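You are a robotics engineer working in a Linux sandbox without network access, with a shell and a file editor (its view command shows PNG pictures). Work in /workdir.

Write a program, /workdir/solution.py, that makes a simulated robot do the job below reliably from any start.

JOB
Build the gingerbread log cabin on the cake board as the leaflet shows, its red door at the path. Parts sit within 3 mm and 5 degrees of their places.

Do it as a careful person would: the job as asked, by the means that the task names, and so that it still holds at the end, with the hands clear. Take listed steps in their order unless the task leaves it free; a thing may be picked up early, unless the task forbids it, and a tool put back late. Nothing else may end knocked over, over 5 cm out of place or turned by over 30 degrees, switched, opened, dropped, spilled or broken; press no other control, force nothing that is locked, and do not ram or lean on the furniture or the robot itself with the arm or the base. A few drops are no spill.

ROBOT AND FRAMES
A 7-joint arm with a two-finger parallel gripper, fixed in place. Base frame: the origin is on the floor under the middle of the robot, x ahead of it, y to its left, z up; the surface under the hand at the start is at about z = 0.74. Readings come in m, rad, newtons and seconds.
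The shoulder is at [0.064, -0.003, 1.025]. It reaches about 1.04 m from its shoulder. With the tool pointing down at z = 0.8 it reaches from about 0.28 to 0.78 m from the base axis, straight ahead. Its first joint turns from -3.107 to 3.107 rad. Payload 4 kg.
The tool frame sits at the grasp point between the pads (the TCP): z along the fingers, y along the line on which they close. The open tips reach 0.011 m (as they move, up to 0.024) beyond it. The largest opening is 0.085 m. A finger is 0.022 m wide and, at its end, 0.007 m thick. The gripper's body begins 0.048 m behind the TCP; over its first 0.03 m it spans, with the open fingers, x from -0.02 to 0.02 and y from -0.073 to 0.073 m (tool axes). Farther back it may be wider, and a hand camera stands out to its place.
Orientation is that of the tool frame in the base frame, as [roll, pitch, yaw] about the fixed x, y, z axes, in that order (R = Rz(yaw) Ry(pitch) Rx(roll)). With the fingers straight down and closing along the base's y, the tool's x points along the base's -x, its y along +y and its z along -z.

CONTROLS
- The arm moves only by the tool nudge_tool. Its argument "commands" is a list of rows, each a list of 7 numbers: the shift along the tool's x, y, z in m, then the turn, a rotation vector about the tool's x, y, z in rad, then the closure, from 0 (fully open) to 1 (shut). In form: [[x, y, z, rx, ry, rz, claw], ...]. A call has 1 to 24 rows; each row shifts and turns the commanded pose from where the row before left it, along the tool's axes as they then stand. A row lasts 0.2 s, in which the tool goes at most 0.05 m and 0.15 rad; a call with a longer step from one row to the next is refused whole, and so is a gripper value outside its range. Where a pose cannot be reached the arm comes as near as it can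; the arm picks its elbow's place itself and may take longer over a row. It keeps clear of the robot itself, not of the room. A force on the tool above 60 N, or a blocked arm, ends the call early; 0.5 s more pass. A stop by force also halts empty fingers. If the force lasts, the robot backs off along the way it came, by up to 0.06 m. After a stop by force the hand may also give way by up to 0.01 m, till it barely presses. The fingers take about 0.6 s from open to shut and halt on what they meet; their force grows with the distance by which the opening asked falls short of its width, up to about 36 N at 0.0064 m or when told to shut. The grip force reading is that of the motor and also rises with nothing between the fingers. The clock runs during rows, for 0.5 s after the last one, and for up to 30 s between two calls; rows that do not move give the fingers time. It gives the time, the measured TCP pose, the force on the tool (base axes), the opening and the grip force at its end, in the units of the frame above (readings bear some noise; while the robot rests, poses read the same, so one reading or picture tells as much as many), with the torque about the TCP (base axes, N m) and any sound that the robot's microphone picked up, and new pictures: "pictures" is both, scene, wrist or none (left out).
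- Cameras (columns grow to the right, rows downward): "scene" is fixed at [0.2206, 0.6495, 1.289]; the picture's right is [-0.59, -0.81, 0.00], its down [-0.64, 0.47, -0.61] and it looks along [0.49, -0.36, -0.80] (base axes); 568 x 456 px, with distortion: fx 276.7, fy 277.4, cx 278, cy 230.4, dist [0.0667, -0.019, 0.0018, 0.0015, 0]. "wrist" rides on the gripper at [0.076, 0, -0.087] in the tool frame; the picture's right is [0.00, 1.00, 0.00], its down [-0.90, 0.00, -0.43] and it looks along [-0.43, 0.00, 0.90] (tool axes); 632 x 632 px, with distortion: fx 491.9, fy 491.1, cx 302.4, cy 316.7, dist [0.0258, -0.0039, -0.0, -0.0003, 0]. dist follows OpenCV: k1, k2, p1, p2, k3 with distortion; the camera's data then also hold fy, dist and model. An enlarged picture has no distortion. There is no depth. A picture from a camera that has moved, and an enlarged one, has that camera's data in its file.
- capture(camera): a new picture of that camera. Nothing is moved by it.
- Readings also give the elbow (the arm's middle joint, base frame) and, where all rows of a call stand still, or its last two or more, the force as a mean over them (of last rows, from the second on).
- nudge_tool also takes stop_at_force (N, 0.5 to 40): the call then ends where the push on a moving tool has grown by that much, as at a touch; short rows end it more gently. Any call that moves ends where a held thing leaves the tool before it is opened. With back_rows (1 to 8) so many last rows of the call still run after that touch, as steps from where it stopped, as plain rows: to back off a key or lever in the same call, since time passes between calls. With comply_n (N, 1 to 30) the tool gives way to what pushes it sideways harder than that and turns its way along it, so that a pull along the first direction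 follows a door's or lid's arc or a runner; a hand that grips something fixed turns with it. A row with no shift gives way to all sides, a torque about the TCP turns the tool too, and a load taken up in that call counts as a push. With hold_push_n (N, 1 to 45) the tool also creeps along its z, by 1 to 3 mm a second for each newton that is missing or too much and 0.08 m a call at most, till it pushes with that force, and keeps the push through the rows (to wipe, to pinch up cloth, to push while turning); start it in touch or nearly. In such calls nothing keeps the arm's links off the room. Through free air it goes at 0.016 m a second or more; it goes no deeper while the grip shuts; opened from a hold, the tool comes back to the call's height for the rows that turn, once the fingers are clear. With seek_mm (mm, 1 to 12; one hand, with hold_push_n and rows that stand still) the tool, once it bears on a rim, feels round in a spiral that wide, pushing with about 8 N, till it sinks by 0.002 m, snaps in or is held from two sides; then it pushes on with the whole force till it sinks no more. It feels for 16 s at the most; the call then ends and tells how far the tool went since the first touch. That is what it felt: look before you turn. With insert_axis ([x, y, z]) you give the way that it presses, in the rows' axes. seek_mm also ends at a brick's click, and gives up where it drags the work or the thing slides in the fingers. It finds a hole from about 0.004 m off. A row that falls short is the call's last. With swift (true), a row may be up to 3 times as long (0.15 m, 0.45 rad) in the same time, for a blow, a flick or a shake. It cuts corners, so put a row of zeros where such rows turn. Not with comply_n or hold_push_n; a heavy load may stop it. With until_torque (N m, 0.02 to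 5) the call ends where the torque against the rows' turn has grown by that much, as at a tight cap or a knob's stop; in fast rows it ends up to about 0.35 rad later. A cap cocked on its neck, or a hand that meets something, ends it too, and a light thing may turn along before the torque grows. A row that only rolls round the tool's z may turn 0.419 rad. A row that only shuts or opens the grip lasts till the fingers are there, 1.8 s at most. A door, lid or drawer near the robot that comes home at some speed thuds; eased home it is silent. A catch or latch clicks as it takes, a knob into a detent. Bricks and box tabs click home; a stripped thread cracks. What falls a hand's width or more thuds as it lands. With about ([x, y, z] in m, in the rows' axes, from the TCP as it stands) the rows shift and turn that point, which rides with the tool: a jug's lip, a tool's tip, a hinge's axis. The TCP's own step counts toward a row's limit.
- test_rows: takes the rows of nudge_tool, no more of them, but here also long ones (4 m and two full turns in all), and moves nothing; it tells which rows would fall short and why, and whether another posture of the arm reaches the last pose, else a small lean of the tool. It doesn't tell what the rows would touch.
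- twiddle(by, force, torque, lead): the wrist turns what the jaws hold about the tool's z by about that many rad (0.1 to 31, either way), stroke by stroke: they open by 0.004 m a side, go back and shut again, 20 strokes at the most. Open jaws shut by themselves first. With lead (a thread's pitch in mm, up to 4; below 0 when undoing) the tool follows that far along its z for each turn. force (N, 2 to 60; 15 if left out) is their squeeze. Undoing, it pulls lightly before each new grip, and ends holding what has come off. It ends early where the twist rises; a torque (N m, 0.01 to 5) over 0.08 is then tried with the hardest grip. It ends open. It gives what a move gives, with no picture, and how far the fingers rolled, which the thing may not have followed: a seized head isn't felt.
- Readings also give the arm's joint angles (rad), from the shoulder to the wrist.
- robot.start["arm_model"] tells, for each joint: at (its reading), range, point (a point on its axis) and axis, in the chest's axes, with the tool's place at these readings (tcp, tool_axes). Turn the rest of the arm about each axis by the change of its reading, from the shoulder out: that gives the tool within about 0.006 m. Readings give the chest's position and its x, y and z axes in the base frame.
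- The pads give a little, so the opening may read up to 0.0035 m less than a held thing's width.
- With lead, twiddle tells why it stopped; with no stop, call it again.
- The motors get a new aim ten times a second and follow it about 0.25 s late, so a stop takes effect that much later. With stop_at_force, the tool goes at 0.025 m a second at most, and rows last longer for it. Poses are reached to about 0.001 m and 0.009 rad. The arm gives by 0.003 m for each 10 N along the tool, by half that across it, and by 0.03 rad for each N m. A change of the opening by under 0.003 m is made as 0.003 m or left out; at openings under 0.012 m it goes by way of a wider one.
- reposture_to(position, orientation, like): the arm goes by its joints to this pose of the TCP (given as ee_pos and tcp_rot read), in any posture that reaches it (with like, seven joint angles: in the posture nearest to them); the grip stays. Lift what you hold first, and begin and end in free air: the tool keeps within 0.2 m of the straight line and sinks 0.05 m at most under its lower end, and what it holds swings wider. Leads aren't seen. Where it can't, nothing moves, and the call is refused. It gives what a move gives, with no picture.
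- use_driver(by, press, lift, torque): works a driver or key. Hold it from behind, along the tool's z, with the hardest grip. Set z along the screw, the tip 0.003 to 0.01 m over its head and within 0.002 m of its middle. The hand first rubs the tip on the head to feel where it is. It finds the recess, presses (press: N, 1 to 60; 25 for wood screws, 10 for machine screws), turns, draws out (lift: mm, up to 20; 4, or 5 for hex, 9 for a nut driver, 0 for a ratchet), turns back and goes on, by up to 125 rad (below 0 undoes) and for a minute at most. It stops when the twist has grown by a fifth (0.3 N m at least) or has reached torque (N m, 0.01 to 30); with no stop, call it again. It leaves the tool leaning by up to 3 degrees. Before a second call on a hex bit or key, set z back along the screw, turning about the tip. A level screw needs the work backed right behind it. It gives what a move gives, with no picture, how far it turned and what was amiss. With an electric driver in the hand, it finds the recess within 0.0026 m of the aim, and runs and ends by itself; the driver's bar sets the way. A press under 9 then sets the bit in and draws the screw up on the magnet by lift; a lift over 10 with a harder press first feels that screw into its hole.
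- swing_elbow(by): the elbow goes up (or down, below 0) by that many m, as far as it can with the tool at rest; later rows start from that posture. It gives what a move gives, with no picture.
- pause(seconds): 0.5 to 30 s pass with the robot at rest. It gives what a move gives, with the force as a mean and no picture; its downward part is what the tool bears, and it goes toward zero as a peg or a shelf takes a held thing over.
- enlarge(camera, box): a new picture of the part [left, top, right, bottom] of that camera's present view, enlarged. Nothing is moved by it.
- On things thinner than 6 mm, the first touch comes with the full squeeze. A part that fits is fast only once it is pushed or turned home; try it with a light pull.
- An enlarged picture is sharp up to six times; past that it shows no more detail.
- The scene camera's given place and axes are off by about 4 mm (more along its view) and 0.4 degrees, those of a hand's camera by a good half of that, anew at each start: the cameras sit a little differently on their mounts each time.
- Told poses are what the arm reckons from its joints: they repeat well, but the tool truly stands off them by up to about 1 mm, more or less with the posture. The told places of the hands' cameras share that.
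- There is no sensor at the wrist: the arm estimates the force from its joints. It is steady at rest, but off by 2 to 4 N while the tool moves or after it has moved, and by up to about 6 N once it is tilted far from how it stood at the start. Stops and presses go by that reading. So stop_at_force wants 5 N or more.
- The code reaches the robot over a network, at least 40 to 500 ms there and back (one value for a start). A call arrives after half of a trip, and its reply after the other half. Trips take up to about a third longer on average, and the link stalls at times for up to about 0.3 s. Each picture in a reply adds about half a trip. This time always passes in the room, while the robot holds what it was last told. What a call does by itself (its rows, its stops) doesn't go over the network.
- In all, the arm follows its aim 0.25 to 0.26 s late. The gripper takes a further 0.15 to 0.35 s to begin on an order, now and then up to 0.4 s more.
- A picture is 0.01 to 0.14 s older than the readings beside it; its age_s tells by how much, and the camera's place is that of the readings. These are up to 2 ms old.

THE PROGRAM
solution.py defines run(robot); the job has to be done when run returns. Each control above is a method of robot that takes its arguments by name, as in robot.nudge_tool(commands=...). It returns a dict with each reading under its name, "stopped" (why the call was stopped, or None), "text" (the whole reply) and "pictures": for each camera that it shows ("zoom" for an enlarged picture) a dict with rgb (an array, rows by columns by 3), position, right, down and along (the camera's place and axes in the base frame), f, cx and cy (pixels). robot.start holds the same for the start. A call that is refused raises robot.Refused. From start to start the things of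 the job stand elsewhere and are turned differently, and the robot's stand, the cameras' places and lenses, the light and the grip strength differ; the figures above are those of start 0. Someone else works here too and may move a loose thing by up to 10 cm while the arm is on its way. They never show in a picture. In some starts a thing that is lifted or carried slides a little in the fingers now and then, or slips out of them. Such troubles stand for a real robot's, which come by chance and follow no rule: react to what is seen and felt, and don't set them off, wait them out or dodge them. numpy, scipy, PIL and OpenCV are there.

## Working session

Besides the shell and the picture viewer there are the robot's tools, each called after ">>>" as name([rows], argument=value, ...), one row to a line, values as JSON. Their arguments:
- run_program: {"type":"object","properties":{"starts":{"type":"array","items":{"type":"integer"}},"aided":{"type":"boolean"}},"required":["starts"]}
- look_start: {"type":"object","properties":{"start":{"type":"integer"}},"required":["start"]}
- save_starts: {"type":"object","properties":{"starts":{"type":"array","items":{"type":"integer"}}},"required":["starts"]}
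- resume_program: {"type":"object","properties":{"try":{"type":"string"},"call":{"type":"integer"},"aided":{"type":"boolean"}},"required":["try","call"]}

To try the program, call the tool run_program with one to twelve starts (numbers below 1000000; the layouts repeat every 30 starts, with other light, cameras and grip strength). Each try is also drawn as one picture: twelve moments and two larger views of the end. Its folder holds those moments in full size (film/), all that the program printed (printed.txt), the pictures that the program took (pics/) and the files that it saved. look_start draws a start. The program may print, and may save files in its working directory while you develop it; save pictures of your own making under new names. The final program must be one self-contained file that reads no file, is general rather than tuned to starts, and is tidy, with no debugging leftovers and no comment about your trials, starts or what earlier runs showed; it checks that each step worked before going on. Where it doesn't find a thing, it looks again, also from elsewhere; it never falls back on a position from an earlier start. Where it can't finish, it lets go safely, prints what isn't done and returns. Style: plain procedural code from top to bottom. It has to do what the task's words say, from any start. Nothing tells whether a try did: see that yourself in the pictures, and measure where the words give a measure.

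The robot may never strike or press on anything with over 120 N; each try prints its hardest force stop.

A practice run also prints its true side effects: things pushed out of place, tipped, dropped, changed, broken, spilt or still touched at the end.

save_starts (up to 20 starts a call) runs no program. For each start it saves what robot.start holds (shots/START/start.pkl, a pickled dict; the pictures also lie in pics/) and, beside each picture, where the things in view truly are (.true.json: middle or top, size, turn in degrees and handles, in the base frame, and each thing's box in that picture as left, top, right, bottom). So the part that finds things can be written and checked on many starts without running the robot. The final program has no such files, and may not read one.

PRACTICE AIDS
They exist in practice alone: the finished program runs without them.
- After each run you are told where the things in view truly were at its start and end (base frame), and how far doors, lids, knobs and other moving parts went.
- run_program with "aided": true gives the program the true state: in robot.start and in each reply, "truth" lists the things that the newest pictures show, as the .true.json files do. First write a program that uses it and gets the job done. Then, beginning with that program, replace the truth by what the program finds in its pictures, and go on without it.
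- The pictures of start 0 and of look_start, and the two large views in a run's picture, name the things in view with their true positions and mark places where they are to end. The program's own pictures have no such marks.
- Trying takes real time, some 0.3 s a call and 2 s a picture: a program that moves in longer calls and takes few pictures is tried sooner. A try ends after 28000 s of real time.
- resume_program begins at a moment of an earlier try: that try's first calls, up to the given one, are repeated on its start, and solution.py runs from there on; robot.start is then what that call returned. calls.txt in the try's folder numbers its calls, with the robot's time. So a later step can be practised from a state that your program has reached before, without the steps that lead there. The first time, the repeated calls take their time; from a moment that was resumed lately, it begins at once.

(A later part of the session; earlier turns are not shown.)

```bash
cd /workdir; wc -l dev/src/*.py; cat dev/src/a_head.py dev/src/b_shapes.py dev/src/c_arm.py
```

```text
   74 dev/src/a_head.py
   71 dev/src/b_shapes.py
  111 dev/src/c_arm.py
  160 dev/src/d_see.py
  174 dev/src/e_survey.py
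  118 dev/src/f_route.py
  265 dev/src/g_look.py
  343 dev/src/h_handle.py
   44 dev/src/i_run.py
 1360 total
"""Builds the gingerbread log cabin on the cake board, by the wrist camera and by touch.

Poses are 4 x 4 matrices in the base frame. A shape is a list of convex solids, each an array of corners.
"""
import collections
import functools
import itertools
import types

import cv2
import numpy as np
from numpy.linalg import inv, norm
from scipy.spatial import ConvexHull
from scipy.spatial.transform import Rotation

MM = 0.001
DEG = np.pi / 180
UP = np.array([0.0, 0.0, 1.0])


# ---------------------------------------------------------------- geometry

def frame(xyz=(0, 0, 0), turn=(0, 0, 0)):
    """The pose with this position and rotation vector."""
    pose = np.eye(4)
    pose[:3, :3] = cv2.Rodrigues(np.array(turn, float))[0]
    pose[:3, 3] = xyz
    return pose


def level(x, y, z, yaw):
    return frame((x, y, z), (0, 0, yaw))


def turn_of(pose):
    return Rotation.from_matrix(pose[:3, :3]).as_rotvec()


def yaw_of(pose):
    return np.arctan2(pose[1, 0], pose[0, 0])


def wrapped(angle):
    return (angle + np.pi) % (2 * np.pi) - np.pi


def heading(angle):
    return np.array([np.cos(angle), np.sin(angle), 0.0])


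def moved(pose, points):
    return np.asarray(points) @ pose[:3, :3].T + pose[:3, 3]


def placed(pose, shape):
    return [moved(pose, solid) for solid in shape]


def box(xs, ys, zs):
    """Corners of a box whose limits are given in mm."""
    return MM * np.array(list(itertools.product(xs, ys, zs)), float)


def prism(xs, section):
    """Corners of a (y, z) section drawn out along x, all given in mm."""
    return MM * np.array([(x, y, z) for x in xs for y, z in section], float)


def rod(x, y, radius, zs):
    """Corners of an upright round rod given in mm."""
    return MM * np.array([(x + radius * np.cos(a), y + radius * np.sin(a), z)
                          for a in np.arange(8) * np.pi / 4 for z in zs])


# ---------------------------------------------------------------- the things and the hand

def timber(x0, x1, z0, z1, cut0=0.0, cut1=0.0):
    """A length of log with bevelled edges, its corners cut at either end; all in mm."""
    bevel, corners = 0.5, []
    for x, cut, inward in ((x0, cut0, 1), (x1, cut1, -1)):
        for (z, up), side in itertools.product(((z0, 1), (z1, -1)), (-1, 1)):
            for y, dz in ((6.5 - bevel, 0), (6.5, bevel)):
                corners += [(x + inward * cut, side * y, z + up * dz), (x + inward * dz, side * y, z + up * max(cut, dz))]
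    return MM * np.unique(corners, axis=0)


def notched_log(half, low=-14):
    """A log along x, notched above and below near both ends."""
    inner, outer = half - 29.3, half - 14.7
    return [timber(-inner, inner, low, 14, 1.5, 1.5), timber(outer, half, low, 14, 1.5, 2),
            timber(-half, -outer, low, 14, 2, 1.5), timber(1 - half, half - 1, max(low, -7), 7)]


def roof_shape():
    """Two slabs, two gables and the chimney, from the middle of the underside, with x along the ridge."""
    slabs = [prism((-72, 72), [(0, 60), (62.6 * s, 20.3), (60 * s, 16), (0, 54)]) for s in (-1, 1)]
    gables = [prism((x - 6.5, x + 6.5), [(-58, 1), (58, 1), (58, 17), (0, 54), (-58, 17)]) for x in (-50, 50)]
    return slabs + gables + [box((-11, 11), (-11, 11), (53, 84))]


LONG_LOG, SHORT_LOG = notched_log(72), notched_log(58)
BROWN = {"plain": LONG_LOG, "door": LONG_LOG, "window": LONG_LOG, "long": LONG_LOG, "short": SHORT_LOG,
         "roof": roof_shape()}
CHIMNEY_CAP = box((-12, 12), (-12, 12), (84, 89))
EAVES_ICING = [box((x - 6.5, x + 6.5), (58 * s, 67 * s), (19, 23)) for x in np.linspace(-58, 58, 6) for s in (-1, 1)]
BULK = {kind: [box((-72, 72), (-6.5, 6.5), (-14, 14))] for kind in ("plain", "door", "window", "long")}
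BULK["short"] = [box((-58, 58), (-6.5, 6.5), (-14, 14))]
BULK["roof"] = [prism((-72, 72), [(-63, 16), (-63, 21), (0, 61), (63, 21), (63, 16)]),
                box((-57, 57), (-58, 58), (0, 17)), box((-12, 12), (-12, 12), (53, 89))]

# The board's frame is on its icing, with the path toward -y.
BOARD_THICKNESS = 0.012
BOARD = box((-110, 110), (-85, 85), (-12, 0))
SILLS = [solid for x in (-0.05, 0.05) for solid in placed(level(x, 0, 0, np.pi / 2), notched_log(58, 0))]
SWEETS = box((-5, 5), (-79, -47), (0, 3))
TREE = np.vstack([rod(89, -64, 13, (0, 12)), rod(89, -64, 2, (36,))])
PLAN = [("plain", level(0, 0.036, 0.014, 0)), ("door", level(0, -0.036, 0.014, 0)),
        ("short", level(-0.05, 0, 0.028, np.pi / 2)), ("short", level(0.05, 0, 0.028, np.pi / 2)),
        ("window", level(0, 0.036, 0.042, 0)), ("window", level(0, -0.036, 0.042, 0)),
        ("roof", level(0, 0, 0.042, 0))]

# The leaflet's frame is at the middle of its lower front edge, with y toward its back.
LEAFLET = prism((-210, 210), [(0, 0), (115, 0), (80, 296), (60, 296)])


def fingertip(opening):
    """How far the fingertips reach beyond the TCP."""
    return np.sqrt(0.057 ** 2 - (opening / 2 - 0.0055) ** 2) - 0.033


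def fingers(opening):
    """The two fingers and their linkages in the tool frame."""
    y, z = opening / 2 / MM, fingertip(opening) / MM
    finger = [(y, z), (y + 7.5, z), (y + 15, z - 20), (y + 15, z - 40), (y, z - 40)]
    linkage = [(y, z - 39), (y + 32, z - 42), (73, -70), (73, -100), (y, -100)]
    return [prism(xs, [(side * a, b) for a, b in section])
            for xs, section in (((-11, 11), finger), ((-20, 20), linkage)) for side in (-1, 1)]


WRIST = [box((-20, 20), (-40, 40), (-48, -78)), rod(0, 0, 46, (-78, -170)),
         rod(0, 0, 50, (-170, -260)), rod(0, 0, 50, (-260, -350)),
         box((58, 102), (-17, 17), (-118, -76)), box((35, 88), (-48, 48), (-178, -132)),
         box((-57, -30), (-18, 18), (-137, -83))]


# ---------------------------------------------------------------- the arm

SHOULDER = np.array([0.06, 0.0, 1.025])
UPPER_ARM, FOREARM, WRIST_TO_TCP = 0.4208, 0.3144, 0.3095
FULL_STRETCH = 0.727
FULL_OPENING = 0.0853
DOWNWARD = np.diag([1.0, -1.0, -1.0, 1.0])


def posture(pose):
    """Joint angles of the elbow-up posture for a tool pose, and the distance from shoulder to wrist."""
    wrist = pose[:3, 3] - WRIST_TO_TCP * pose[:3, 2] - SHOULDER
    stretch = norm(wrist)
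    d = np.clip(stretch, 0.2, UPPER_ARM + FOREARM - 1e-4)
    base = np.arctan2(wrist[1], wrist[0])
    elbow = np.pi - np.arccos((UPPER_ARM ** 2 + FOREARM ** 2 - d ** 2) / (2 * UPPER_ARM * FOREARM))
    shoulder = np.arccos(wrist[2] / stretch) - np.arccos((UPPER_ARM ** 2 + d ** 2 - FOREARM ** 2) / (2 * UPPER_ARM * d))
    m = (inv(frame(turn=(0, 0, base)) @ frame(turn=(0, shoulder + elbow, 0))) @ pose)[:3, :3]
    hand = [-np.arctan2(m[1, 2], m[0, 2]), np.arccos(np.clip(m[2, 2], -1, 1)), np.arctan2(m[2, 1], m[2, 0])]
    return np.array([base, shoulder, 0, elbow, *hand]), stretch


def strain(pose):
    """How near a pose takes the arm to its limits: 0 when at ease, over 1 when out of reach."""
    joints, stretch = posture(pose)
    return max(0, (stretch - FULL_STRETCH + 0.04) / 0.04, (0.40 - stretch) / 0.1, (abs(joints[4]) - 1.4) / 0.6,
               (0.55 - joints[5]) / 0.3, (joints[5] - 1.75) / 0.23, (abs(joints[6]) - 2.1) / 0.7)


def drawn_in(pose, by=0.0):
    """The pose shifted toward the robot by so much, or by as much more as brings it within reach."""
    wrist = pose[:3, 3] - WRIST_TO_TCP * pose[:3, 2] - SHOULDER
    radius = norm(wrist[:2])
    limit = np.sqrt(max((FULL_STRETCH - 0.002) ** 2 - wrist[2] ** 2, 0.01))
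    return frame(-max(by, radius - limit) * np.array([*wrist[:2], 0]) / radius) @ pose


def glide(start, goal, step=0.03, swivel=True):
    """One pose per row from start to goal. The hand spins the way round that its last joint allows.

    With swivel its lean spins along with it, which keeps a held part level; without, the wrist takes the shorter way.
    """
    ends = []
    for pose in (start, goal):
        q = Rotation.from_matrix((pose @ DOWNWARD)[:3, :3]).as_quat()
        bearing = posture(pose)[0][0]
        spin = bearing + wrapped(2 * np.arctan2(q[2], q[3]) - bearing)
        unspin = level(0, 0, 0, -spin)
        lean = unspin @ pose @ DOWNWARD if swivel else pose @ DOWNWARD @ unspin
        ends.append(np.array([*pose[:3, 3], spin, *turn_of(lean)]))
    change = ends[1] - ends[0]
    count = int(np.ceil(max(norm(change[:3]) / step, (abs(change[3]) + norm(change[4:])) / 0.13, 1e-6)))
    return [(level(*p[:4]) @ frame(turn=p[4:]) if swivel else frame(p[:3], p[4:]) @ level(0, 0, 0, p[3])) @ DOWNWARD
            for p in np.linspace(*ends, count + 1)[1:]]


def tool_pose(reading):
    return frame(reading["ee_pos"], Rotation.from_euler("xyz", reading["tcp_rot"]).as_rotvec())


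def follow(job, poses, picture=False, **options):
    """Runs the tool through the poses, one per row. Returns why it stopped early, or None."""
    poses = list(poses) + [poses[-1]] * (2 if picture else 0)
    claw = float(np.clip(1 - job.opening / FULL_OPENING, 0, 1))
    for first in range(0, len(poses), 24):
        batch = poses[first:first + 24]
        steps = [inv(a) @ b for a, b in zip([job.aim] + batch, batch)]
        rows = [[float(v) for v in (*s[:3, 3], *turn_of(s), claw)] for s in steps]
        wanted = "wrist" if picture and first + 24 >= len(poses) else "none"
        job.reading = job.robot.nudge_tool(commands=rows, pictures=wanted, **options)
        job.tool = tool_pose(job.reading)
        # The commanded pose cannot be read back: it is tracked, and in free air drawn gently toward the measured one.
        miss = np.eye(4) if "stop_at_force" in options else inv(batch[-1]) @ job.tool
        if job.reading["stopped"] or norm(miss[:3, 3]) > 0.008 or norm(turn_of(miss)) > 0.05:
            job.aim = job.tool
            return job.reading["stopped"] or "the arm fell short"
        job.aim = batch[-1] @ frame(0.3 * miss[:3, 3], 0.3 * turn_of(miss))
    return None


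def reposture(job, goal):
    """Goes to a pose high above the table: by the joints, ending elbow-up with the wrist unwound, or else straight."""
    try:
        job.reading = job.robot.reposture_to(position=goal[:3, 3].tolist(), like=posture(goal)[0].tolist(),
                                             orientation=Rotation.from_matrix(goal[:3, :3]).as_euler("xyz").tolist())
        job.aim = job.tool = tool_pose(job.reading)
    except job.robot.Refused:
        follow(job, glide(job.aim, goal))


def raise_elbow(job):
    """The arm picks its elbow's place itself; this brings it back up before the joints wind to their ends."""
    joints = job.reading["joint angles"]
    if abs(joints[2]) > 0.5 and joints[1] > 0.3:
        job.reading = job.robot.swing_elbow(by=0.2)
        job.tool = tool_pose(job.reading)


CAMERA = frame((0.076, 0, -0.087), (0, -25.4 * DEG, 0)) @ frame(turn=(0, 0, np.pi / 2))


def viewpoint(target, eye, spin):
    """The tool pose that has the camera at eye, the target clear above the fingers, and this heading."""
    ray = (target - eye) / norm(target - eye)
    axis = np.cross(-UP, ray)
    lean = frame(turn=axis * np.arccos(np.clip(-ray[2], -1, 1)) / max(norm(axis), 1e-9))
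    pose = lean @ frame(turn=(0, 0, spin)) @ frame(turn=(0, -21 * DEG, 0)) @ DOWNWARD
    pose[:3, 3] = eye - pose[:3, :3] @ CAMERA[:3, 3]
    return pose
```

```bash
cd /workdir; cat dev/src/d_see.py dev/src/e_survey.py
```

```text
# ---------------------------------------------------------------- reading pictures

BROWN_LEVEL, GREEN_LEVEL = 0.25, 0.07
EDGE_BLEED = 0.25
NEAREST = 0.015


def project(view, points, camera=None):
    p = moved(inv(view["camera"] if camera is None else camera), points)
    return p[..., :2] / np.maximum(p[..., 2:], NEAREST) * view["focal"] + view["centre"]


def sample(image, pixels, outside=0):
    """Values of an image at a 2-D array of pixel positions."""
    method = cv2.INTER_NEAREST if image.dtype == np.uint8 else cv2.INTER_LINEAR
    return cv2.remap(image, pixels.astype(np.float32), None, method, borderValue=outside)


def silhouette(view, solids, grow=0):
    """The pixels that the solids cover, as far as they lie before the camera."""
    mask = np.zeros(view["red"].shape, np.uint8)
    for solid in solids:
        depth = (solid - view["camera"][:3, 3]) @ view["camera"][:3, 2] - NEAREST
        cuts = [(solid[a] * depth[b] - solid[b] * depth[a]) / (depth[b] - depth[a])
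                for a, b in itertools.product(np.flatnonzero(depth <= 0), np.flatnonzero(depth > 0))]
        if depth.max() > 0:
            corners = np.round(8 * project(view, [*solid[depth > 0], *cuts])).astype(np.int32)
            cv2.fillConvexPoly(mask, cv2.convexHull(corners), 1, shift=3)
    return cv2.dilate(mask, np.ones((2 * grow + 1,) * 2, np.uint8))


def told_mount(reading):
    """The wrist camera's pose in the tool frame, as a reading tells it."""
    picture = reading["pictures"]["wrist"]
    axes = Rotation.from_matrix(np.column_stack([picture["right"], picture["down"], picture["along"]]))
    return inv(tool_pose(reading)) @ frame(picture["position"], axes.as_rotvec())


def read_view(job):
    """The newest wrist picture without its distortion, with its colour measures and its camera."""
    picture = job.reading["pictures"]["wrist"]
    focal = np.array([picture["f"], picture.get("fy", picture["f"])])
    lens = np.array([[focal[0], 0, picture["cx"]], [0, focal[1], picture["cy"]], [0, 0, 1]])
    rgb = cv2.undistort(np.ascontiguousarray(picture["rgb"]), lens, np.array(picture.get("dist", [0] * 5), float))
    rgb = rgb.astype(np.float32)
    r, g, b = np.log(cv2.GaussianBlur(rgb, (0, 0), 0.8) + 3).transpose(2, 0, 1)
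    view = {"rgb": rgb, "red": r - g, "green": g - (r + b) / 2, "focal": focal, "centre": lens[:2, 2], "tool": job.tool}
    place_view(job, view)
    hidden = silhouette(view, placed(job.tool, fingers(job.reading["grip_width"])), 7 if job.calibrated else 22)
    hidden[:8] = hidden[-8:] = hidden[:, :8] = hidden[:, -8:] = 1
    view["hidden"] = hidden
    return view


def place_view(job, view):
    """Sets a view's camera as it is now known, and tells the gingerbread and its windows from the brown floor."""
    view["camera"] = view["tool"] @ job.mount
    beyond = 1 - silhouette(view, [job.table]) if job.calibrated else np.zeros(view["red"].shape, np.uint8)
    view["floor"] = beyond & (view["red"] > BROWN_LEVEL / 2)
    view["baked"] = (1 - beyond) & ((view["red"] > BROWN_LEVEL) | (view["red"] > 0) & (view["green"] > 0.25))


def outline(view, solids, blocked):
    """Points along the visible outline of some solids, with their pixels and outward directions."""
    points, normals = [], []
    for solid in solids:
        pixels = project(view, solid)
        ring = cv2.convexHull(pixels.astype(np.float32), returnPoints=False)[:, 0]
        sides = pixels[np.roll(ring, -1)] - pixels[ring]
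        lengths = norm(sides, axis=1) + 1e-9
        ends = np.cumsum(lengths)
        run = np.arange(0, ends[-1], max(3, ends[-1] / 400))
        k = np.searchsorted(ends, run)
        share = ((ends[k] - run) / lengths[k])[:, None]
        points.append(share * solid[ring[k]] + (1 - share) * solid[np.roll(ring, -1)[k]])
        normals.append(sides[k, ::-1] * (1, -1) / lengths[k, None])
    points, normals = np.vstack(points), np.vstack(normals)
    pixels = project(view, points)
    line = pixels[:, None] + normals[:, None] * np.array([-4, 0, 2, 4, 6])[:, None]
    covered = sample(blocked | view["floor"] | silhouette(view, solids), line[:, 2:], 1).any(1)
    covered |= sample(view["hidden"], line, 1).any(1)
    return points[~covered], pixels[~covered], normals[~covered]


def find_edges(view, pixels, normals, reach):
    """How far along each normal the gingerbread ends, within so many pixels, and whether it does."""
    steps = np.arange(-reach - 2, reach + 5)
    brown = sample(view["red"], pixels[:, None] + normals[:, None] * steps[:, None]) > BROWN_LEVEL
    window = np.lib.stride_tricks.sliding_window_view(brown, 6, 1)
    ends = window[..., :2].all(2) & ~window[..., 2:].any(2)
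    at = steps[:ends.shape[1]] + 1.5
    offset, found = at[np.argmin(np.abs(at) + 1000 * ~ends, axis=1)], ends.any(1)
    fine = np.arange(-3, 3.1, 0.5)
    for _ in range(2):
        colour = sample(view["rgb"], pixels[:, None] + normals[:, None] * (offset[:, None] + fine)[..., None])
        colour -= colour[:, -2:].mean(1, keepdims=True)
        inside = colour[:, :2].mean(1)
        share = np.einsum("ntc,nc->nt", colour, inside) / (np.sum(inside ** 2, 1)[:, None] + 1)
        offset = offset + np.clip(0.5 * np.clip(share, 0, 1)[:, 2:-2].sum(1) - 2.25, -1.5, 1.5)
    return offset + EDGE_BLEED, found


def match(view, solids, blocked, reach):
    """The outline's points, the edges found for them within reach (m), and the pixels to a metre there."""
    points, pixels, normals = outline(view, solids, blocked)
    if len(points) == 0:
        return points, pixels, normals, np.zeros(0), np.zeros(0, bool), 1.0
    scale = view["focal"][0] / np.median(norm(points - view["camera"][:3, 3], axis=1))
    offset, found = find_edges(view, pixels, normals, int(reach * scale) + 2)
    return points, pixels + normals * offset[:, None], normals, offset, found, scale


def agreement(views, solids, others, tolerance=0.0008):
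    """How many points of the solids' outline lie on an edge in the views, and how many do not."""
    good = bad = 0
    for view in views:
        _, _, _, offset, found, scale = match(view, solids, silhouette(view, others), tolerance)
        hits = np.sum(found & (np.abs(offset) < 0.8 + tolerance * scale))
        good, bad = good + hits, bad + len(found) - hits
    return good, bad


def fit(views, shape, pose, spread, others, reach, mount_spread=0.0):
    """Shifts and turns a shape until its outline lies on the gingerbread's edges in the views.

    spread is how far the pose may be off along and about its own axes, and reach how far the edges may be.
    Returns the pose and, where mount_spread leaves it free, the correction of the camera on its mount.
    """
    sigma = np.concatenate([spread, mount_spread * np.array([1, 1, 1, 2, 2, 2])])
    free = np.flatnonzero(sigma)
    blocked = [silhouette(view, others) for view in views]
    x = np.zeros(12)

    def state(x):
        d = x * sigma
        return pose @ frame(d[:3], d[3:6]), frame(d[6:9], d[9:])

    def misses(x, found):
        guess, mount = state(x)
        return np.concatenate([
            np.sum((project(view, moved(guess, points), view["camera"] @ mount) - edges) * normals, 1)
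            for view, (points, edges, normals, _) in zip(views, found)])

    for within in np.geomspace(reach, min(reach, 0.0008), 3 + int(reach / 0.004)):
        guess, mount = state(x)
        found = []
        for view, mask in zip(views, blocked):
            view = {**view, "camera": view["camera"] @ mount}
            points, edges, normals, _, ok, scale = match(view, placed(guess, shape), mask, within)
            found.append((moved(inv(guess), points[ok]), edges[ok], normals[ok], np.full(ok.sum(), scale)))
        softness = 0.4 + 0.3 * within * np.concatenate([f[3] for f in found])
        for _ in range(3):
            miss = misses(x, found)
            slope = np.stack([(misses(x + 1e-3 * np.eye(12)[k], found) - miss) / 1e-3 for k in free], 1)
            weight = 1 / (1 + (miss / softness) ** 2) / (1 + softness) ** 2
            x[free] -= np.linalg.solve(slope.T @ (slope * weight[:, None]) + np.eye(len(free)),
                                       slope.T @ (weight * miss) + x[free])
    return state(x)


# ---------------------------------------------------------------- charting the table

CELL = 0.003
CHART_ORIGIN = np.array([-0.2, -0.6])
CHART = CHART_ORIGIN + CELL * np.stack(np.meshgrid(np.arange(512), np.arange(540)), -1)
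ON_TABLE = np.array([0.02, 0.02, 0, 0, 0, 0.2])
ANY_WAY = np.array([0.005, 0.005, 0.005, 0.3, 0.1, 0.1])


def cells(points):
    return (np.asarray(points)[..., :2] - CHART_ORIGIN) / CELL


def footprint(solid, grow=0.0):
    """The cells of the chart that lie under a solid, or within so much of it."""
    mask = np.zeros(CHART.shape[:2], np.uint8)
    cv2.fillConvexPoly(mask, cv2.convexHull(np.round(cells(solid)).astype(np.int32)), 1)
    size = 2 * int(round(grow / CELL)) + 1
    return cv2.dilate(mask, cv2.getStructuringElement(cv2.MORPH_ELLIPSE, (size, size))) > 0


def layers(views, height, blockers=()):
    """For each view and cell at this height: whether it is seen, and whether it is green or brown."""
    points = np.dstack([CHART, np.full(CHART.shape[:2], height)])
    seen, green, brown = [], [], []
    for view in views:
        pixels = project(view, points)
        seen.append(sample(view["hidden"] | silhouette(view, blockers, 4), pixels, 1) == 0)
        green.append(seen[-1] & (sample(cv2.blur(view["green"], (3, 3)), pixels) > GREEN_LEVEL)
                     & (sample(view["red"], pixels) < 0.08))
        brown.append(seen[-1] & (sample(view["baked"], pixels) > 0))
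    return np.array(seen), np.array(green), np.array(brown)


def brown_chart(job, views, height, blockers):
    """Gingerbread on the table at this height, each cell from the view most nearly above it; 0.5 is unseen."""
    seen, _, brown = layers(views, height, blockers)
    distance = np.array([norm(CHART - view["camera"][:2, 3], axis=2) for view in views]) + 10 * ~seen
    chart = np.take_along_axis(brown, distance.argmin(0)[None], 0)[0].astype(np.float32)
    chart = cv2.morphologyEx(chart, cv2.MORPH_CLOSE, np.ones((3, 3)))
    chart[~seen.any(0)] = 0.5
    return chart * footprint(job.table) * ~footprint(moved(job.leaflet, LEAFLET))


def best_place(chart, patches, yaws):
    """Where a pattern of weighted rectangles (x0, x1, y0, y1 in mm, weight) scores best: score, x, y, yaw."""
    size = int(max(np.hypot(max(map(abs, p[:2])), max(map(abs, p[2:4]))) for p in patches) * MM / CELL) + 1
    grid = np.stack(np.meshgrid(*[np.arange(-size, size + 1) * CELL / MM] * 2), -1)
    best = (-np.inf, 0, 0, 0)
    for yaw in yaws:
        x, y = grid @ heading(yaw)[:2], grid @ heading(yaw + np.pi / 2)[:2]
        masks = [((x >= x0) & (x < x1) & (y >= y0) & (y < y1), weight) for x0, x1, y0, y1, weight in patches]
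        kernel = sum(weight * mask / mask.sum() for mask, weight in masks).astype(np.float32)
        _, score, _, at = cv2.minMaxLoc(cv2.filter2D(chart.astype(np.float32), -1, kernel))
        best = max(best, (score, *CHART[at[1], at[0]], yaw))
    return best


def find_table(job, views):
    """Corners just within the green table top, as far as the views show it, or None."""
    bare = layers(views, job.height)[1].any(0).astype(np.uint8)
    count, labels, stats, _ = cv2.connectedComponentsWithStats(cv2.morphologyEx(bare, cv2.MORPH_OPEN, np.ones((5, 5))))
    areas = stats[1:, cv2.CC_STAT_AREA] * CELL ** 2
    if count < 2 or areas.max() < 0.03:
        return None
    top = np.isin(labels, 1 + np.flatnonzero(areas > 0.15 * areas.max()))
    middle, size, angle = cv2.minAreaRect(CHART[top].astype(np.float32))
    corners = cv2.boxPoints((middle, (size[0] - 0.01, size[1] - 0.01), angle))
    return np.column_stack([corners, np.full(4, job.height)])


def table_frame(job):
    """A frame at the middle of the table top, x along it and y toward its back, and its half sizes."""
    sides = sorted([job.table[1] - job.table[0], job.table[2] - job.table[1]], key=norm)
    middle = job.table.mean(0)
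    back = sides[0] * np.sign(sides[0] @ (middle - SHOULDER))
    return level(*middle, np.arctan2(back[1], back[0]) - np.pi / 2), norm(sides[1]) / 2, norm(sides[0]) / 2


def find_leaflet(job, covered):
    """The leaflet's pose: its foot covers a strip of the table, with bare table before and beside it."""
    pattern = [(-206, 206, 3, 30, 0.5), (-206, 206, 30, 100, 0.5), (-210, 210, -12, 0, -0.5),
               (-228, -212, 0, 80, -0.25), (212, 228, 0, 80, -0.25)]
    score, x, y, yaw = best_place(covered, pattern, yaw_of(table_frame(job)[0]) + np.arange(-30, 31) * DEG)
    return level(x, y, job.height, yaw) if score > 0.65 else None


def find_board(job, views, covered):
    """The board's pose: its oblong on the table, turned so that the sweets and the tree are where they belong."""
    pattern = [(-108, 108, -83, 83, 1), (-125, -113, -85, 85, -0.15), (113, 125, -85, 85, -0.15),
               (-110, 110, -100, -88, -0.15), (-110, 110, 88, 100, -0.15)]
    chart = covered & ~footprint(moved(job.leaflet, LEAFLET), 0.006)
    score, x, y, yaw = best_place(chart, pattern, np.arange(0, 180, 3) * DEG)
    options = []
    for pose in (level(x, y, job.height + BOARD_THICKNESS, yaw + turn) for turn in (0, np.pi)):
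        marks = 0
        for view in views:
            visible = 1 - view["hidden"]
            marks += np.sum(silhouette(view, [moved(pose, SWEETS)], 4) & visible & (view["red"] > 0.75))
            marks += np.sum(silhouette(view, [moved(pose, TREE)], 3) & visible & (view["red"] < -0.35))
        options.append((marks, pose))
    (fewer, _), (more, pose) = sorted(options, key=lambda option: option[0])
    return pose if score > 0.7 and more > 3 * fewer + 50 else None


def solids_of(part):
    return placed(part["pose"], BROWN[part["kind"]] + [CHIMNEY_CAP] * (part["kind"] == "roof"))


def trim_of(part):
    """The white icing that breaks a part's brown outline."""
    return placed(part["pose"], [CHIMNEY_CAP, *EAVES_ICING] * (part["kind"] == "roof"))


def cabin_shape(job):
    """The gingerbread on the board, in the board's frame."""
    return SILLS + [solid for kind, slot in PLAN[:job.built] for solid in placed(slot, BROWN[kind])]


def scenery(job, but=None):
    """Everything that stands on the table, except for one loose part or the board."""
    solids = [moved(job.leaflet, LEAFLET), moved(job.board, TREE), moved(job.board, SWEETS)]
    if but is not job.board:
        solids += placed(job.board, cabin_shape(job))
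    if job.held is not None and but is not job.held:
        solids += solids_of({"kind": job.held["kind"], "pose": job.tool @ job.held["grip"]})
    return solids + [solid for part in job.parts if part is not but for solid in solids_of(part)]


def fit_part(views, part, others, reach, spread):
    """The part fitted to the views, with the number of outline points that agree and that do not."""
    stance = level(*part["pose"][:3, 3], yaw_of(part["pose"]))
    shape = placed(inv(stance) @ part["pose"], BROWN[part["kind"]])
    pose = fit(views, shape, stance, spread, others + trim_of(part), reach)[0]
    part = {**part, "pose": pose @ inv(stance) @ part["pose"]}
    return part, *agreement(views, placed(pose, shape), others + trim_of(part), 0.0015)


def best_fit(views, guesses, others, reach, spread):
    """The guess, of kind and pose, whose outline fits the views best; None if none fits."""
    fits = [fit_part(views, {"kind": kind, "pose": pose}, others, reach, spread) for kind, pose in guesses]
    part, good, bad = max(fits, key=lambda f: f[1] - f[2])
    return {**part, "misfit": bad / good} if good > max(40, 1.2 * bad) else None


def find_parts(job, views):
    """Lists the loose parts on the table: first the roof, then the logs, upright or on their sides."""
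    job.parts = []
    board = footprint(moved(job.board, box((-75, 75), (-62, 62), (0,))))
    chart = brown_chart(job, views, job.height + 0.03, scenery(job)) * ~board
    score, x, y, yaw = best_place(chart, [(-70, 70, -62, 62, 1)], np.arange(0, 180, 6) * DEG)
    if score > 0.7:
        guesses = [("roof", level(x, y, job.height, yaw + turn)) for turn in (0, np.pi / 2)]
        roof = best_fit(views, guesses, scenery(job), 0.012, ON_TABLE)
        job.parts += [roof] if roof else []
    chart = brown_chart(job, views, job.height + 0.012, scenery(job)) * ~board
    pattern = [(-55, 55, -4, 4, 0.7), (-72, 72, -7, 7, 0.4), (-55, 55, -22, 22, -0.1)]
    for _ in range(12):
        score, x, y, yaw = best_place(chart, pattern, np.arange(0, 180, 5) * DEG)
        if score < 0.65:
            break
        run = np.arange(-0.09, 0.091, 0.002)
        along = sample(chart, cells(np.array([x, y, 0]) + run[:, None] * heading(yaw))[None])[0] > 0.4
        pieces = np.cumsum(~along)
        middle = np.array([x, y, 0]) + run[pieces == pieces[len(run) // 2]].mean() * heading(yaw)
        stances = [level(*middle[:2], job.height + 0.014, yaw),
                   level(*middle[:2], job.height + 0.0065, yaw) @ frame(turn=(np.pi / 2, 0, 0))]
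        log = best_fit(views, itertools.product(("long", "short"), stances), scenery(job), 0.012, ON_TABLE)
        if log and clearance(cloud(BULK[log["kind"]]), [log["pose"]], bounds([moved(job.board, BOARD)])) > -0.002:
            job.parts.append(log)
        spent = np.vstack(solids_of(log)) if log else moved(stances[0], box((-55, 55), (-4, 4), (0,)))
        chart = chart * ~footprint(spent, 0.006)
```

```bash
cd /workdir; cat dev/src/f_route.py dev/src/g_look.py
```

```text
# ---------------------------------------------------------------- finding a clear way

def cloud(solids):
    """Points spread over the edges and diagonals of the solids' faces."""
    points = []
    for solid in solids:
        edges = {tuple(sorted(pair)) for face in ConvexHull(solid).simplices for pair in itertools.combinations(face, 2)}
        points += [np.linspace(solid[a], solid[b], 2 + int(norm(solid[a] - solid[b]) / 0.011)) for a, b in edges]
    return 0.002 * np.unique(np.round(np.vstack(points) / 0.002), axis=0)


WRIST_CLOUD = cloud(WRIST)


@functools.lru_cache(maxsize=None)
def hand_cloud(opening):
    return np.vstack([cloud(fingers(opening)), WRIST_CLOUD])


def bounds(solids):
    """The bounding planes of each solid, and the box round it."""
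    return [(np.unique(ConvexHull(solid).equations.round(6), axis=0), solid.min(0), solid.max(0)) for solid in solids]


def gingerbread(job, but=()):
    """Plain solids round the sills, the parts built on and the loose parts, except for some of these."""
    solids = placed(job.board, [box((x - 6.5, x + 6.5), (-58, 58), (0, 14)) for x in (-50, 50)])
    solids += [solid for kind, slot in PLAN[:job.built] for solid in placed(job.board @ slot, BULK[kind])]
    return solids + [solid for part in job.parts if not any(part is other for other in but)
                     for solid in placed(part["pose"], BULK[part["kind"]])]


def obstacles(job, but=()):
    """The bounds of everything on the table, except for some loose parts."""
    solids = [moved(job.leaflet, LEAFLET)] if job.leaflet is not None else []
    if job.board is not None:
        solids += placed(job.board, [BOARD, TREE]) + gingerbread(job, but)
    return bounds(solids)


def clearance(points, poses, things):
    """The least distance of the points, carried through the poses, from the things; at most 0.03."""
    points = np.vstack([moved(pose, points) for pose in poses])
    least = 0.03
    for planes, low, high in things:
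        near = points[points[:, 2] < high[2] + least]
        near = near[np.all((near > low - least) & (near < high + least), axis=1)]
        least = np.min(np.max(near @ planes[:, :3].T + planes[:, 3], axis=1), initial=least)
    return least


def overhang(job, points, poses):
    """How far the points get behind the table or well beyond its ends, where walls may stand."""
    table, half_length, half_depth = table_frame(job)
    points = np.vstack([moved(inv(table) @ pose, points[::7]) for pose in poses])
    return max(0, np.abs(points[:, 0]).max() - half_length - 0.06, points[:, 1].max() - half_depth)


def raised(pose, by):
    return drawn_in(frame(by * UP) @ pose)


def route(job, goal):
    """Poses that lead to the goal clear of everything, as low and direct as may be; None if there are none."""
    points, things = hand_cloud(job.opening), obstacles(job) + bounds([np.vstack([job.table, job.table - 0.1 * UP])])
    if job.held is not None:
        points = np.vstack([points, cloud(placed(job.held["grip"], BULK[job.held["kind"]]))])
    ends = [job.aim, goal]
    margin = min(0.014, clearance(points, ends, things) - 0.002)
    beyond = overhang(job, points, ends) + 0.015
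    most_strain = max(1, *map(strain, ends)) + 0.05
    table, _, half_depth = table_frame(job)
    # A carried part stays over the table and low, in case it slips; an empty hand passes above any part.
    room = [moved(inv(table), pose[:3, 3])[1] + half_depth - 0.05 if job.held is not None else 1 for pose in ends]
    heights = [0.0, 0.11, 0.14, 0.17, 0.21, 0.27, 0.35, 0.42] if job.held is not None else [0.13, 0.18, 0.25, 0.35, 0.42]
    forward = [0.0, 0.04, 0.09, 0.15]
    ways = sorted(itertools.product(heights, forward, forward, (True, False)), key=lambda w: 3 * w[0] + w[1] + w[2] - 0.1 * w[3])
    for height, *shifts, swivel in ways:
        lifted = [raised(pose, max(0, job.height + height - pose[2, 3])) for pose in ends]
        inner = [drawn_in(frame(-np.clip(most, 0, shift) * table[:3, 1]) @ pose)
                 for pose, shift, most in zip(lifted, shifts, room)]
        stops = [job.aim, lifted[0], inner[0], inner[1], lifted[1], goal]
        legs = [glide(a, b, 0.025, swivel) for a, b in zip(stops, stops[1:]) if not np.allclose(a, b, atol=1e-4)] or [[goal]]
        poses = [pose for leg in legs for pose in [drawn_in(p) for p in leg[:-1]] + leg[-1:]]
        if (max(map(strain, poses)) <= most_strain and overhang(job, points, poses) <= beyond
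                and clearance(points, poses, things) >= margin):
            return poses
    return None


def move(job, poses, picture=False, **options):
    """Follows the poses, which must go through; returns the view at their end if asked."""
    stopped = follow(job, poses, picture, **options)
    if stopped:
        raise RuntimeError(f"a move ended early: {stopped}")
    return read_view(job) if picture else None


def travel(job, goal, picture=False):
    poses = route(job, goal)
    if poses is None:
        raise RuntimeError("there is no clear way for the hand")
    raise_elbow(job)
    return move(job, poses, picture)


def look(job, options):
    """The view from the first of these poses that the hand can safely get to, or None."""
    points, things = hand_cloud(job.opening), obstacles(job)
    for pose in options:
        if strain(pose) < 0.95 and clearance(points, [pose], things) > 0.015 and overhang(job, points, [pose]) < 0.01:
            poses = route(job, pose)
            if poses is not None:
                raise_elbow(job)
                return move(job, poses, True)
    return None


# ---------------------------------------------------------------- looking over the table

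def overhead(target, height):
    """A pose that looks down on the target from the robot's side, as steeply as the arm can reach."""
    bearing = np.arctan2(target[1], target[0] - SHOULDER[0])
    poses = [viewpoint(target, target + height * UP - back * heading(bearing), bearing)
             for back in np.arange(0.08, 0.5, 0.01)]
    return next((pose for pose in poses if strain(pose) < 0.7), poses[-1])


def sweep_table(job, height):
    """Views from above along the whole table, going only where the table has already been seen."""
    if job.table is None:
        move(job, [raised(job.aim, rise) for rise in np.linspace(0, max(0, job.height + 0.42 - job.aim[2, 3]), 10)])
        for bearing in (30, 55, 5):
            spot = 0.68 * heading(bearing * DEG) + job.height * UP
            reposture(job, overhead(spot, height))
            views = [move(job, [job.aim], True)]
            job.table = find_table(job, views)
            if job.table is not None:
                break
        else:
            raise RuntimeError("the table is not in sight")
    else:
        spot = table_frame(job)[0][:3, 3]
        views = [travel(job, overhead(spot, height), True)]
    visited = [spot]
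    while len(views) < 8:
        table, half_length, half_depth = table_frame(job)
        wanted = box(np.linspace(-1, 1, 15) * (half_length / MM + 30), np.array([-1, 0, 0.7]) * half_depth / MM, (0,))
        seen = [sample(cv2.dilate(view["hidden"], np.ones((31, 31), np.uint8)),
                       project(view, moved(table, wanted))[None], 1)[0] == 0 for view in views]
        limit = max(half_length - 0.14, 0)
        spots = moved(table, np.clip(wanted[~np.any(seen, 0)], (-limit, -0.13, 0), (limit, -0.03, 0)))
        gap, spot = max(((min(norm(spot - other) for other in visited), spot) for spot in spots),
                        key=lambda option: option[0], default=(0, None))
        if gap < 0.05:
            break
        visited.append(spot)
        reposture(job, overhead(spot, height))
        views.append(move(job, [job.aim], True))
        if not job.calibrated:
            job.table = find_table(job, views)
    return views


def look_round(job, middle):
    """Close views of a spot from several sides, with the hand turned differently for each."""
    bearing = np.arctan2(middle[1], middle[0] - SHOULDER[0])
    views = []
    for spin, side in ((-95, -95), (0, 0), (0, 180), (95, 95)):
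        eye = middle + 0.23 * UP + 0.09 * heading(bearing + side * DEG)
        views.append(look(job, [viewpoint(middle, eye - back * heading(bearing), bearing + spin * DEG)
                                for back in np.arange(0, 0.21, 0.02)]))
    views = [view for view in views if view is not None]
    if len(views) < 2:
        raise RuntimeError("the hand cannot get to take a close look")
    return views


def cabin_top(job):
    return moved(job.board, (0, 0, 0.007 * job.built + 0.01))


def study_cabin(job):
    """Fixes the board's place, and the camera's true seat on the hand, from close views of what stands on it."""
    views, others = look_round(job, cabin_top(job)), scenery(job, job.board)
    job.board, correction = fit(views, cabin_shape(job), job.board, [0.01, 0.01, 0.002, 0, 0, 0.05], others,
                                0.012, 0.0005 if job.calibrated else 0.003)
    job.mount = job.mount @ correction
    for view in views:
        place_view(job, view)
    good, bad = agreement(views, placed(job.board, cabin_shape(job)), others)
    if good < (0.3 if job.calibrated else 2) * bad + 100:
        raise RuntimeError("what stands on the board is not as planned")
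    job.height, job.calibrated = job.board[2, 3] - BOARD_THICKNESS, True
    return views


def check_seated(job, views):
    """Counts the next part of the plan as built if the views show it down in its place; returns whether they do."""
    kind, slot = PLAN[job.built]
    place = job.board @ slot
    part, good, bad = fit_part(views, {"kind": kind, "pose": place}, scenery(job), 0.005,
                               [0.002, 0.002, 0.004, 0.01, 0.04, 0.02])
    ends = np.array([(-0.05, 0, 0), (0.05, 0, 0)])
    off = moved(inv(place) @ part["pose"], ends) - ends
    seated = bool(good > 2 * bad + 40 and np.all(np.abs(off) < (0.003, 0.003, 0.0045)))
    job.built += seated
    return seated


def icing_patch(job, view, log):
    """Pixels in the middle of the log's face that is toward the camera, or None if the view does not show it."""
    eye = moved(inv(log["pose"]), view["camera"][:3, 3])
    if abs(eye[1]) < max(0.3 * norm(eye), 1.1 * norm(eye) ** 2):
        return None
    patch = box(np.linspace(-6, 6, 9), [7 * np.sign(eye[1])], np.linspace(-5, 4, 7))
    pixels = project(view, moved(log["pose"], patch))[None]
    return None if sample(view["hidden"] | silhouette(view, scenery(job, log), 1), pixels, 1).any() else pixels


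def read_icing(job, view):
    """Tells the long logs in a view apart by their faces: a red door, a yellow window or nothing."""
    for log in job.parts:
        pixels = icing_patch(job, view, log) if log["kind"] == "long" else None
        if pixels is not None:
            red, green = sample(view["red"], pixels), sample(view["green"], pixels)
            if np.mean((red > 0.75) & (green < -0.12)) > 0.5:
                log["kind"] = "door"
            elif np.mean((red > -0.03) & (red < 0.32) & (green > 0.1)) > 0.3:
                log["kind"] = "window"
            elif np.mean((red > 0.3) & (red < 0.75) & (np.abs(green) < 0.15)) > 0.9:
                log["kind"] = "plain"


def identify_logs(job, views):
    """Looks at the side of each long log whose face has not been seen yet."""
    for view in views:
        read_icing(job, view)
    for log in sorted(job.parts, key=lambda part: -part["pose"][1, 3]):
        middle = log["pose"][:3, 3]
        bearing = np.arctan2(middle[1], middle[0] - SHOULDER[0])
        for slant, distance in ((33, 0.27), (25, 0.24), (45, 0.32)):
            if log["kind"] != "long":
                break
            eyes = [moved(log["pose"], distance * np.array([0, side * np.sin(slant * DEG), 0]))
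                    + distance * np.cos(slant * DEG) * UP for side in (-1, 1)]
            poses = [viewpoint(middle, eye, bearing + spin * DEG) for eye in eyes for spin in (0, -45, 45, -90, 90)]
            view = look(job, sorted(poses, key=lambda pose: strain(pose) + pose[2, 2]))
            if view is not None:
                refit_parts(job, view)
                read_icing(job, view)


def refit_parts(job, view):
    """Corrects the places of the loose parts that a view shows well."""
    for part in job.parts:
        others = scenery(job, part)
        if len(outline(view, placed(part["pose"], BROWN[part["kind"]]), silhouette(view, others))[0]) > 100:
            fitted, good, bad = fit_part([view], part, others, 0.004, 0.1 * ON_TABLE)
            if good > 3 * bad:
                part.update(fitted)


def changes(job, view):
    """The area in m2 of the table where the view shows gingerbread that is not known, or lacks what is."""
    known = scenery(job)
    brown = (view["red"] > BROWN_LEVEL + 0.05).astype(np.uint8)
    table = cv2.erode(silhouette(view, [job.table]), np.ones((15, 15), np.uint8)) & (1 - view["hidden"])
    scale = view["focal"][0] / (view["camera"][2, 3] - job.height)
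    size = int(0.004 * scale) + 1
    strange = brown & table & (1 - silhouette(view, known, size))
    parts = silhouette(view, [solid for part in job.parts for solid in solids_of(part)])
    lacking = (cv2.erode(parts, np.ones((2 * size + 1,) * 2, np.uint8)) & table & (view["red"] < -0.03)
               & (view["green"] > GREEN_LEVEL))
    return cv2.morphologyEx(strange | lacking, cv2.MORPH_OPEN, np.ones((size, size), np.uint8)).sum() / scale ** 2


def missing(job, by_shape=False):
    """How many parts of each kind, or shape, are still to be built on and are not among the loose parts."""
    counts = collections.Counter()
    for kind, count in [(kind, 1) for kind, _ in PLAN[job.built:]] + [(part["kind"], -1) for part in job.parts]:
        counts["long" if by_shape and BROWN[kind] is LONG_LOG else kind] += count
    return counts


def pierced(solids, eyes, rays):
    """Which rays meet the solids; each eye has its own bundle of rays."""
    hit = False
    for planes, _, _ in solids:
        slope = rays @ planes[:, :3].T + 1e-9
        run = -(eyes @ planes[:, :3].T + planes[:, 3])[:, None] / slope
        hit = hit | (np.where(slope < 0, run, 0).max(2) < np.where(slope > 0, run, np.inf).min(2))
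    return hit


def likely_poses(job, views, kind, spots):
    """Poses near these spots, tilted any way, in which a part best covers the gingerbread not yet accounted for."""
    chance = np.random.default_rng(len(views))
    clues = []
    for view in views:
        size = int(0.004 * view["focal"][0] / (view["camera"][2, 3] - job.height)) + 1
        brown = cv2.morphologyEx(view["baked"], cv2.MORPH_CLOSE, np.ones((size, size), np.uint8))
        strange = brown & (1 - (silhouette(view, scenery(job), size // 2) | view["hidden"]))
        mark = (brown - 1.0 + 0.3 * strange) * (1 - (view["hidden"] | view["floor"]))
        pixels = np.argwhere(cv2.erode(strange, np.ones((3, 3), np.uint8)))[:, ::-1]
        rays = np.column_stack([(pixels - view["centre"]) / view["focal"], np.ones(len(pixels))])
        rays = rays[chance.permutation(len(rays))[:min(40, len(rays) // size ** 2)]] @ view["camera"][:3, :3].T
        clues.append((view, cv2.blur(np.float32(mark), (5, 5)), rays))
    solids, points = bounds(BULK[kind]), cloud(BROWN[kind])
    points = points[chance.permutation(len(points))[:80]] * 0.97
    count, tilt = 8000, np.array([1, 1, 1.6] if kind == "roof" else [1.6, 1.6, 1.6])
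    places = chance.choice(spots, count) + chance.normal(0, 0.02, (count, 3))
    turns = Rotation.from_euler("xyz", chance.uniform(-1, 1, (count, 3)) ** (1, 1 if kind == "roof" else 3, 1) * tilt)
    for spread in np.geomspace(1, 0.04, 20):
        axes = turns.as_matrix()
        shapes = places[:, None] + points @ axes.transpose(0, 2, 1)
        score = -np.maximum(job.height - shapes[..., 2].min(1), 0) / 0.01
        for view, mark, rays in clues:
            eyes = np.einsum("ni,nij->nj", view["camera"][:3, 3] - places, axes)
            score += sample(mark, project(view, shapes)).mean(1) + pierced(solids, eyes, rays @ axes).sum(1) / 40
        best = np.argsort(-score)[:int(20 + 130 * spread)]
        poses = [frame(places[k], turns[k].as_rotvec()) for k in best[:3]]
        parents = np.resize(best, 1500)
        places = places[parents] + chance.normal(0, 0.01 * spread, (len(parents), 3))
        twist = spread * np.array([0.25 if kind == "roof" else 0.8, 0.2, 0.2])
        turns = turns[parents] * Rotation.from_rotvec(chance.normal(0, twist, (len(parents), 3)))
    return poses


def find_stray(job, views, kind):
    """Looks for a part that has fallen onto the board or onto other things, and lists it if it is found."""
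    heights = job.height + np.array([0.01, 0.03, 0.05, 0.07])
    spots = np.vstack([np.column_stack([CHART[strange], np.full(strange.sum(), height)]) for height in heights
                       for strange in [brown_chart(job, views, height, scenery(job)) > 0.9]] + [cabin_top(job)])
    middle = moved(likely_poses(job, views, kind, spots)[0], np.vstack(BULK[kind]).mean(0))
    close_views = look_round(job, middle)
    poses = likely_poses(job, close_views, kind, [middle])
    rolls = (0,) if kind == "roof" else (0, -25, 25, 90)
    guesses = [(kind, pose @ frame(turn=(roll * DEG, 0, 0))) for pose in poses[:2] for roll in rolls]
    part = best_fit(close_views, guesses, scenery(job), 0.005, ANY_WAY)
    if part is not None:
        if part["pose"][2, 2] < 0 and kind != "roof":
            part["pose"] = part["pose"] @ frame(turn=(np.pi, 0, 0))
        job.parts.append(part)


def list_parts(job, views, close_views):
    """Finds and names every part that is still to be built on."""
    find_parts(job, views)
    for part in sorted(job.parts, key=lambda part: -part["misfit"]):
        if missing(job, True)[part["kind"]] < 0:
            job.parts = [other for other in job.parts if other is not part]
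    if +missing(job, True):
        check_seated(job, close_views)
    for shape in missing(job, True).elements():
        find_stray(job, views + close_views, shape)
    identify_logs(job, close_views)
    names = [kind for kind in +missing(job) if BROWN[kind] is LONG_LOG]
    for part in job.parts:
        if part["kind"] == "long" and len(names) == 1:
            part["kind"] = names[0]
    if -missing(job):
        raise RuntimeError("the long logs cannot be told apart")


def survey(job, height):
    """Finds the table, the leaflet, the board and the loose parts afresh."""
    job.opening = FULL_OPENING
    views = sweep_table(job, height)
    covered = footprint(job.table) & ~layers(views, job.height)[1].any(0)
    leaflet = find_leaflet(job, covered)
    if leaflet is None:
        raise RuntimeError("the leaflet is not in sight")
    job.leaflet = leaflet
    board = find_board(job, views, covered)
    if board is None:
        raise RuntimeError("the cake board is not in sight")
    job.board, job.parts = board, []
    job.board = fit(views, cabin_shape(job), job.board, ON_TABLE, scenery(job, job.board), 0.012)[0]
    close_views = study_cabin(job)
    for view in views:
        place_view(job, view)
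    list_parts(job, views, close_views)
```

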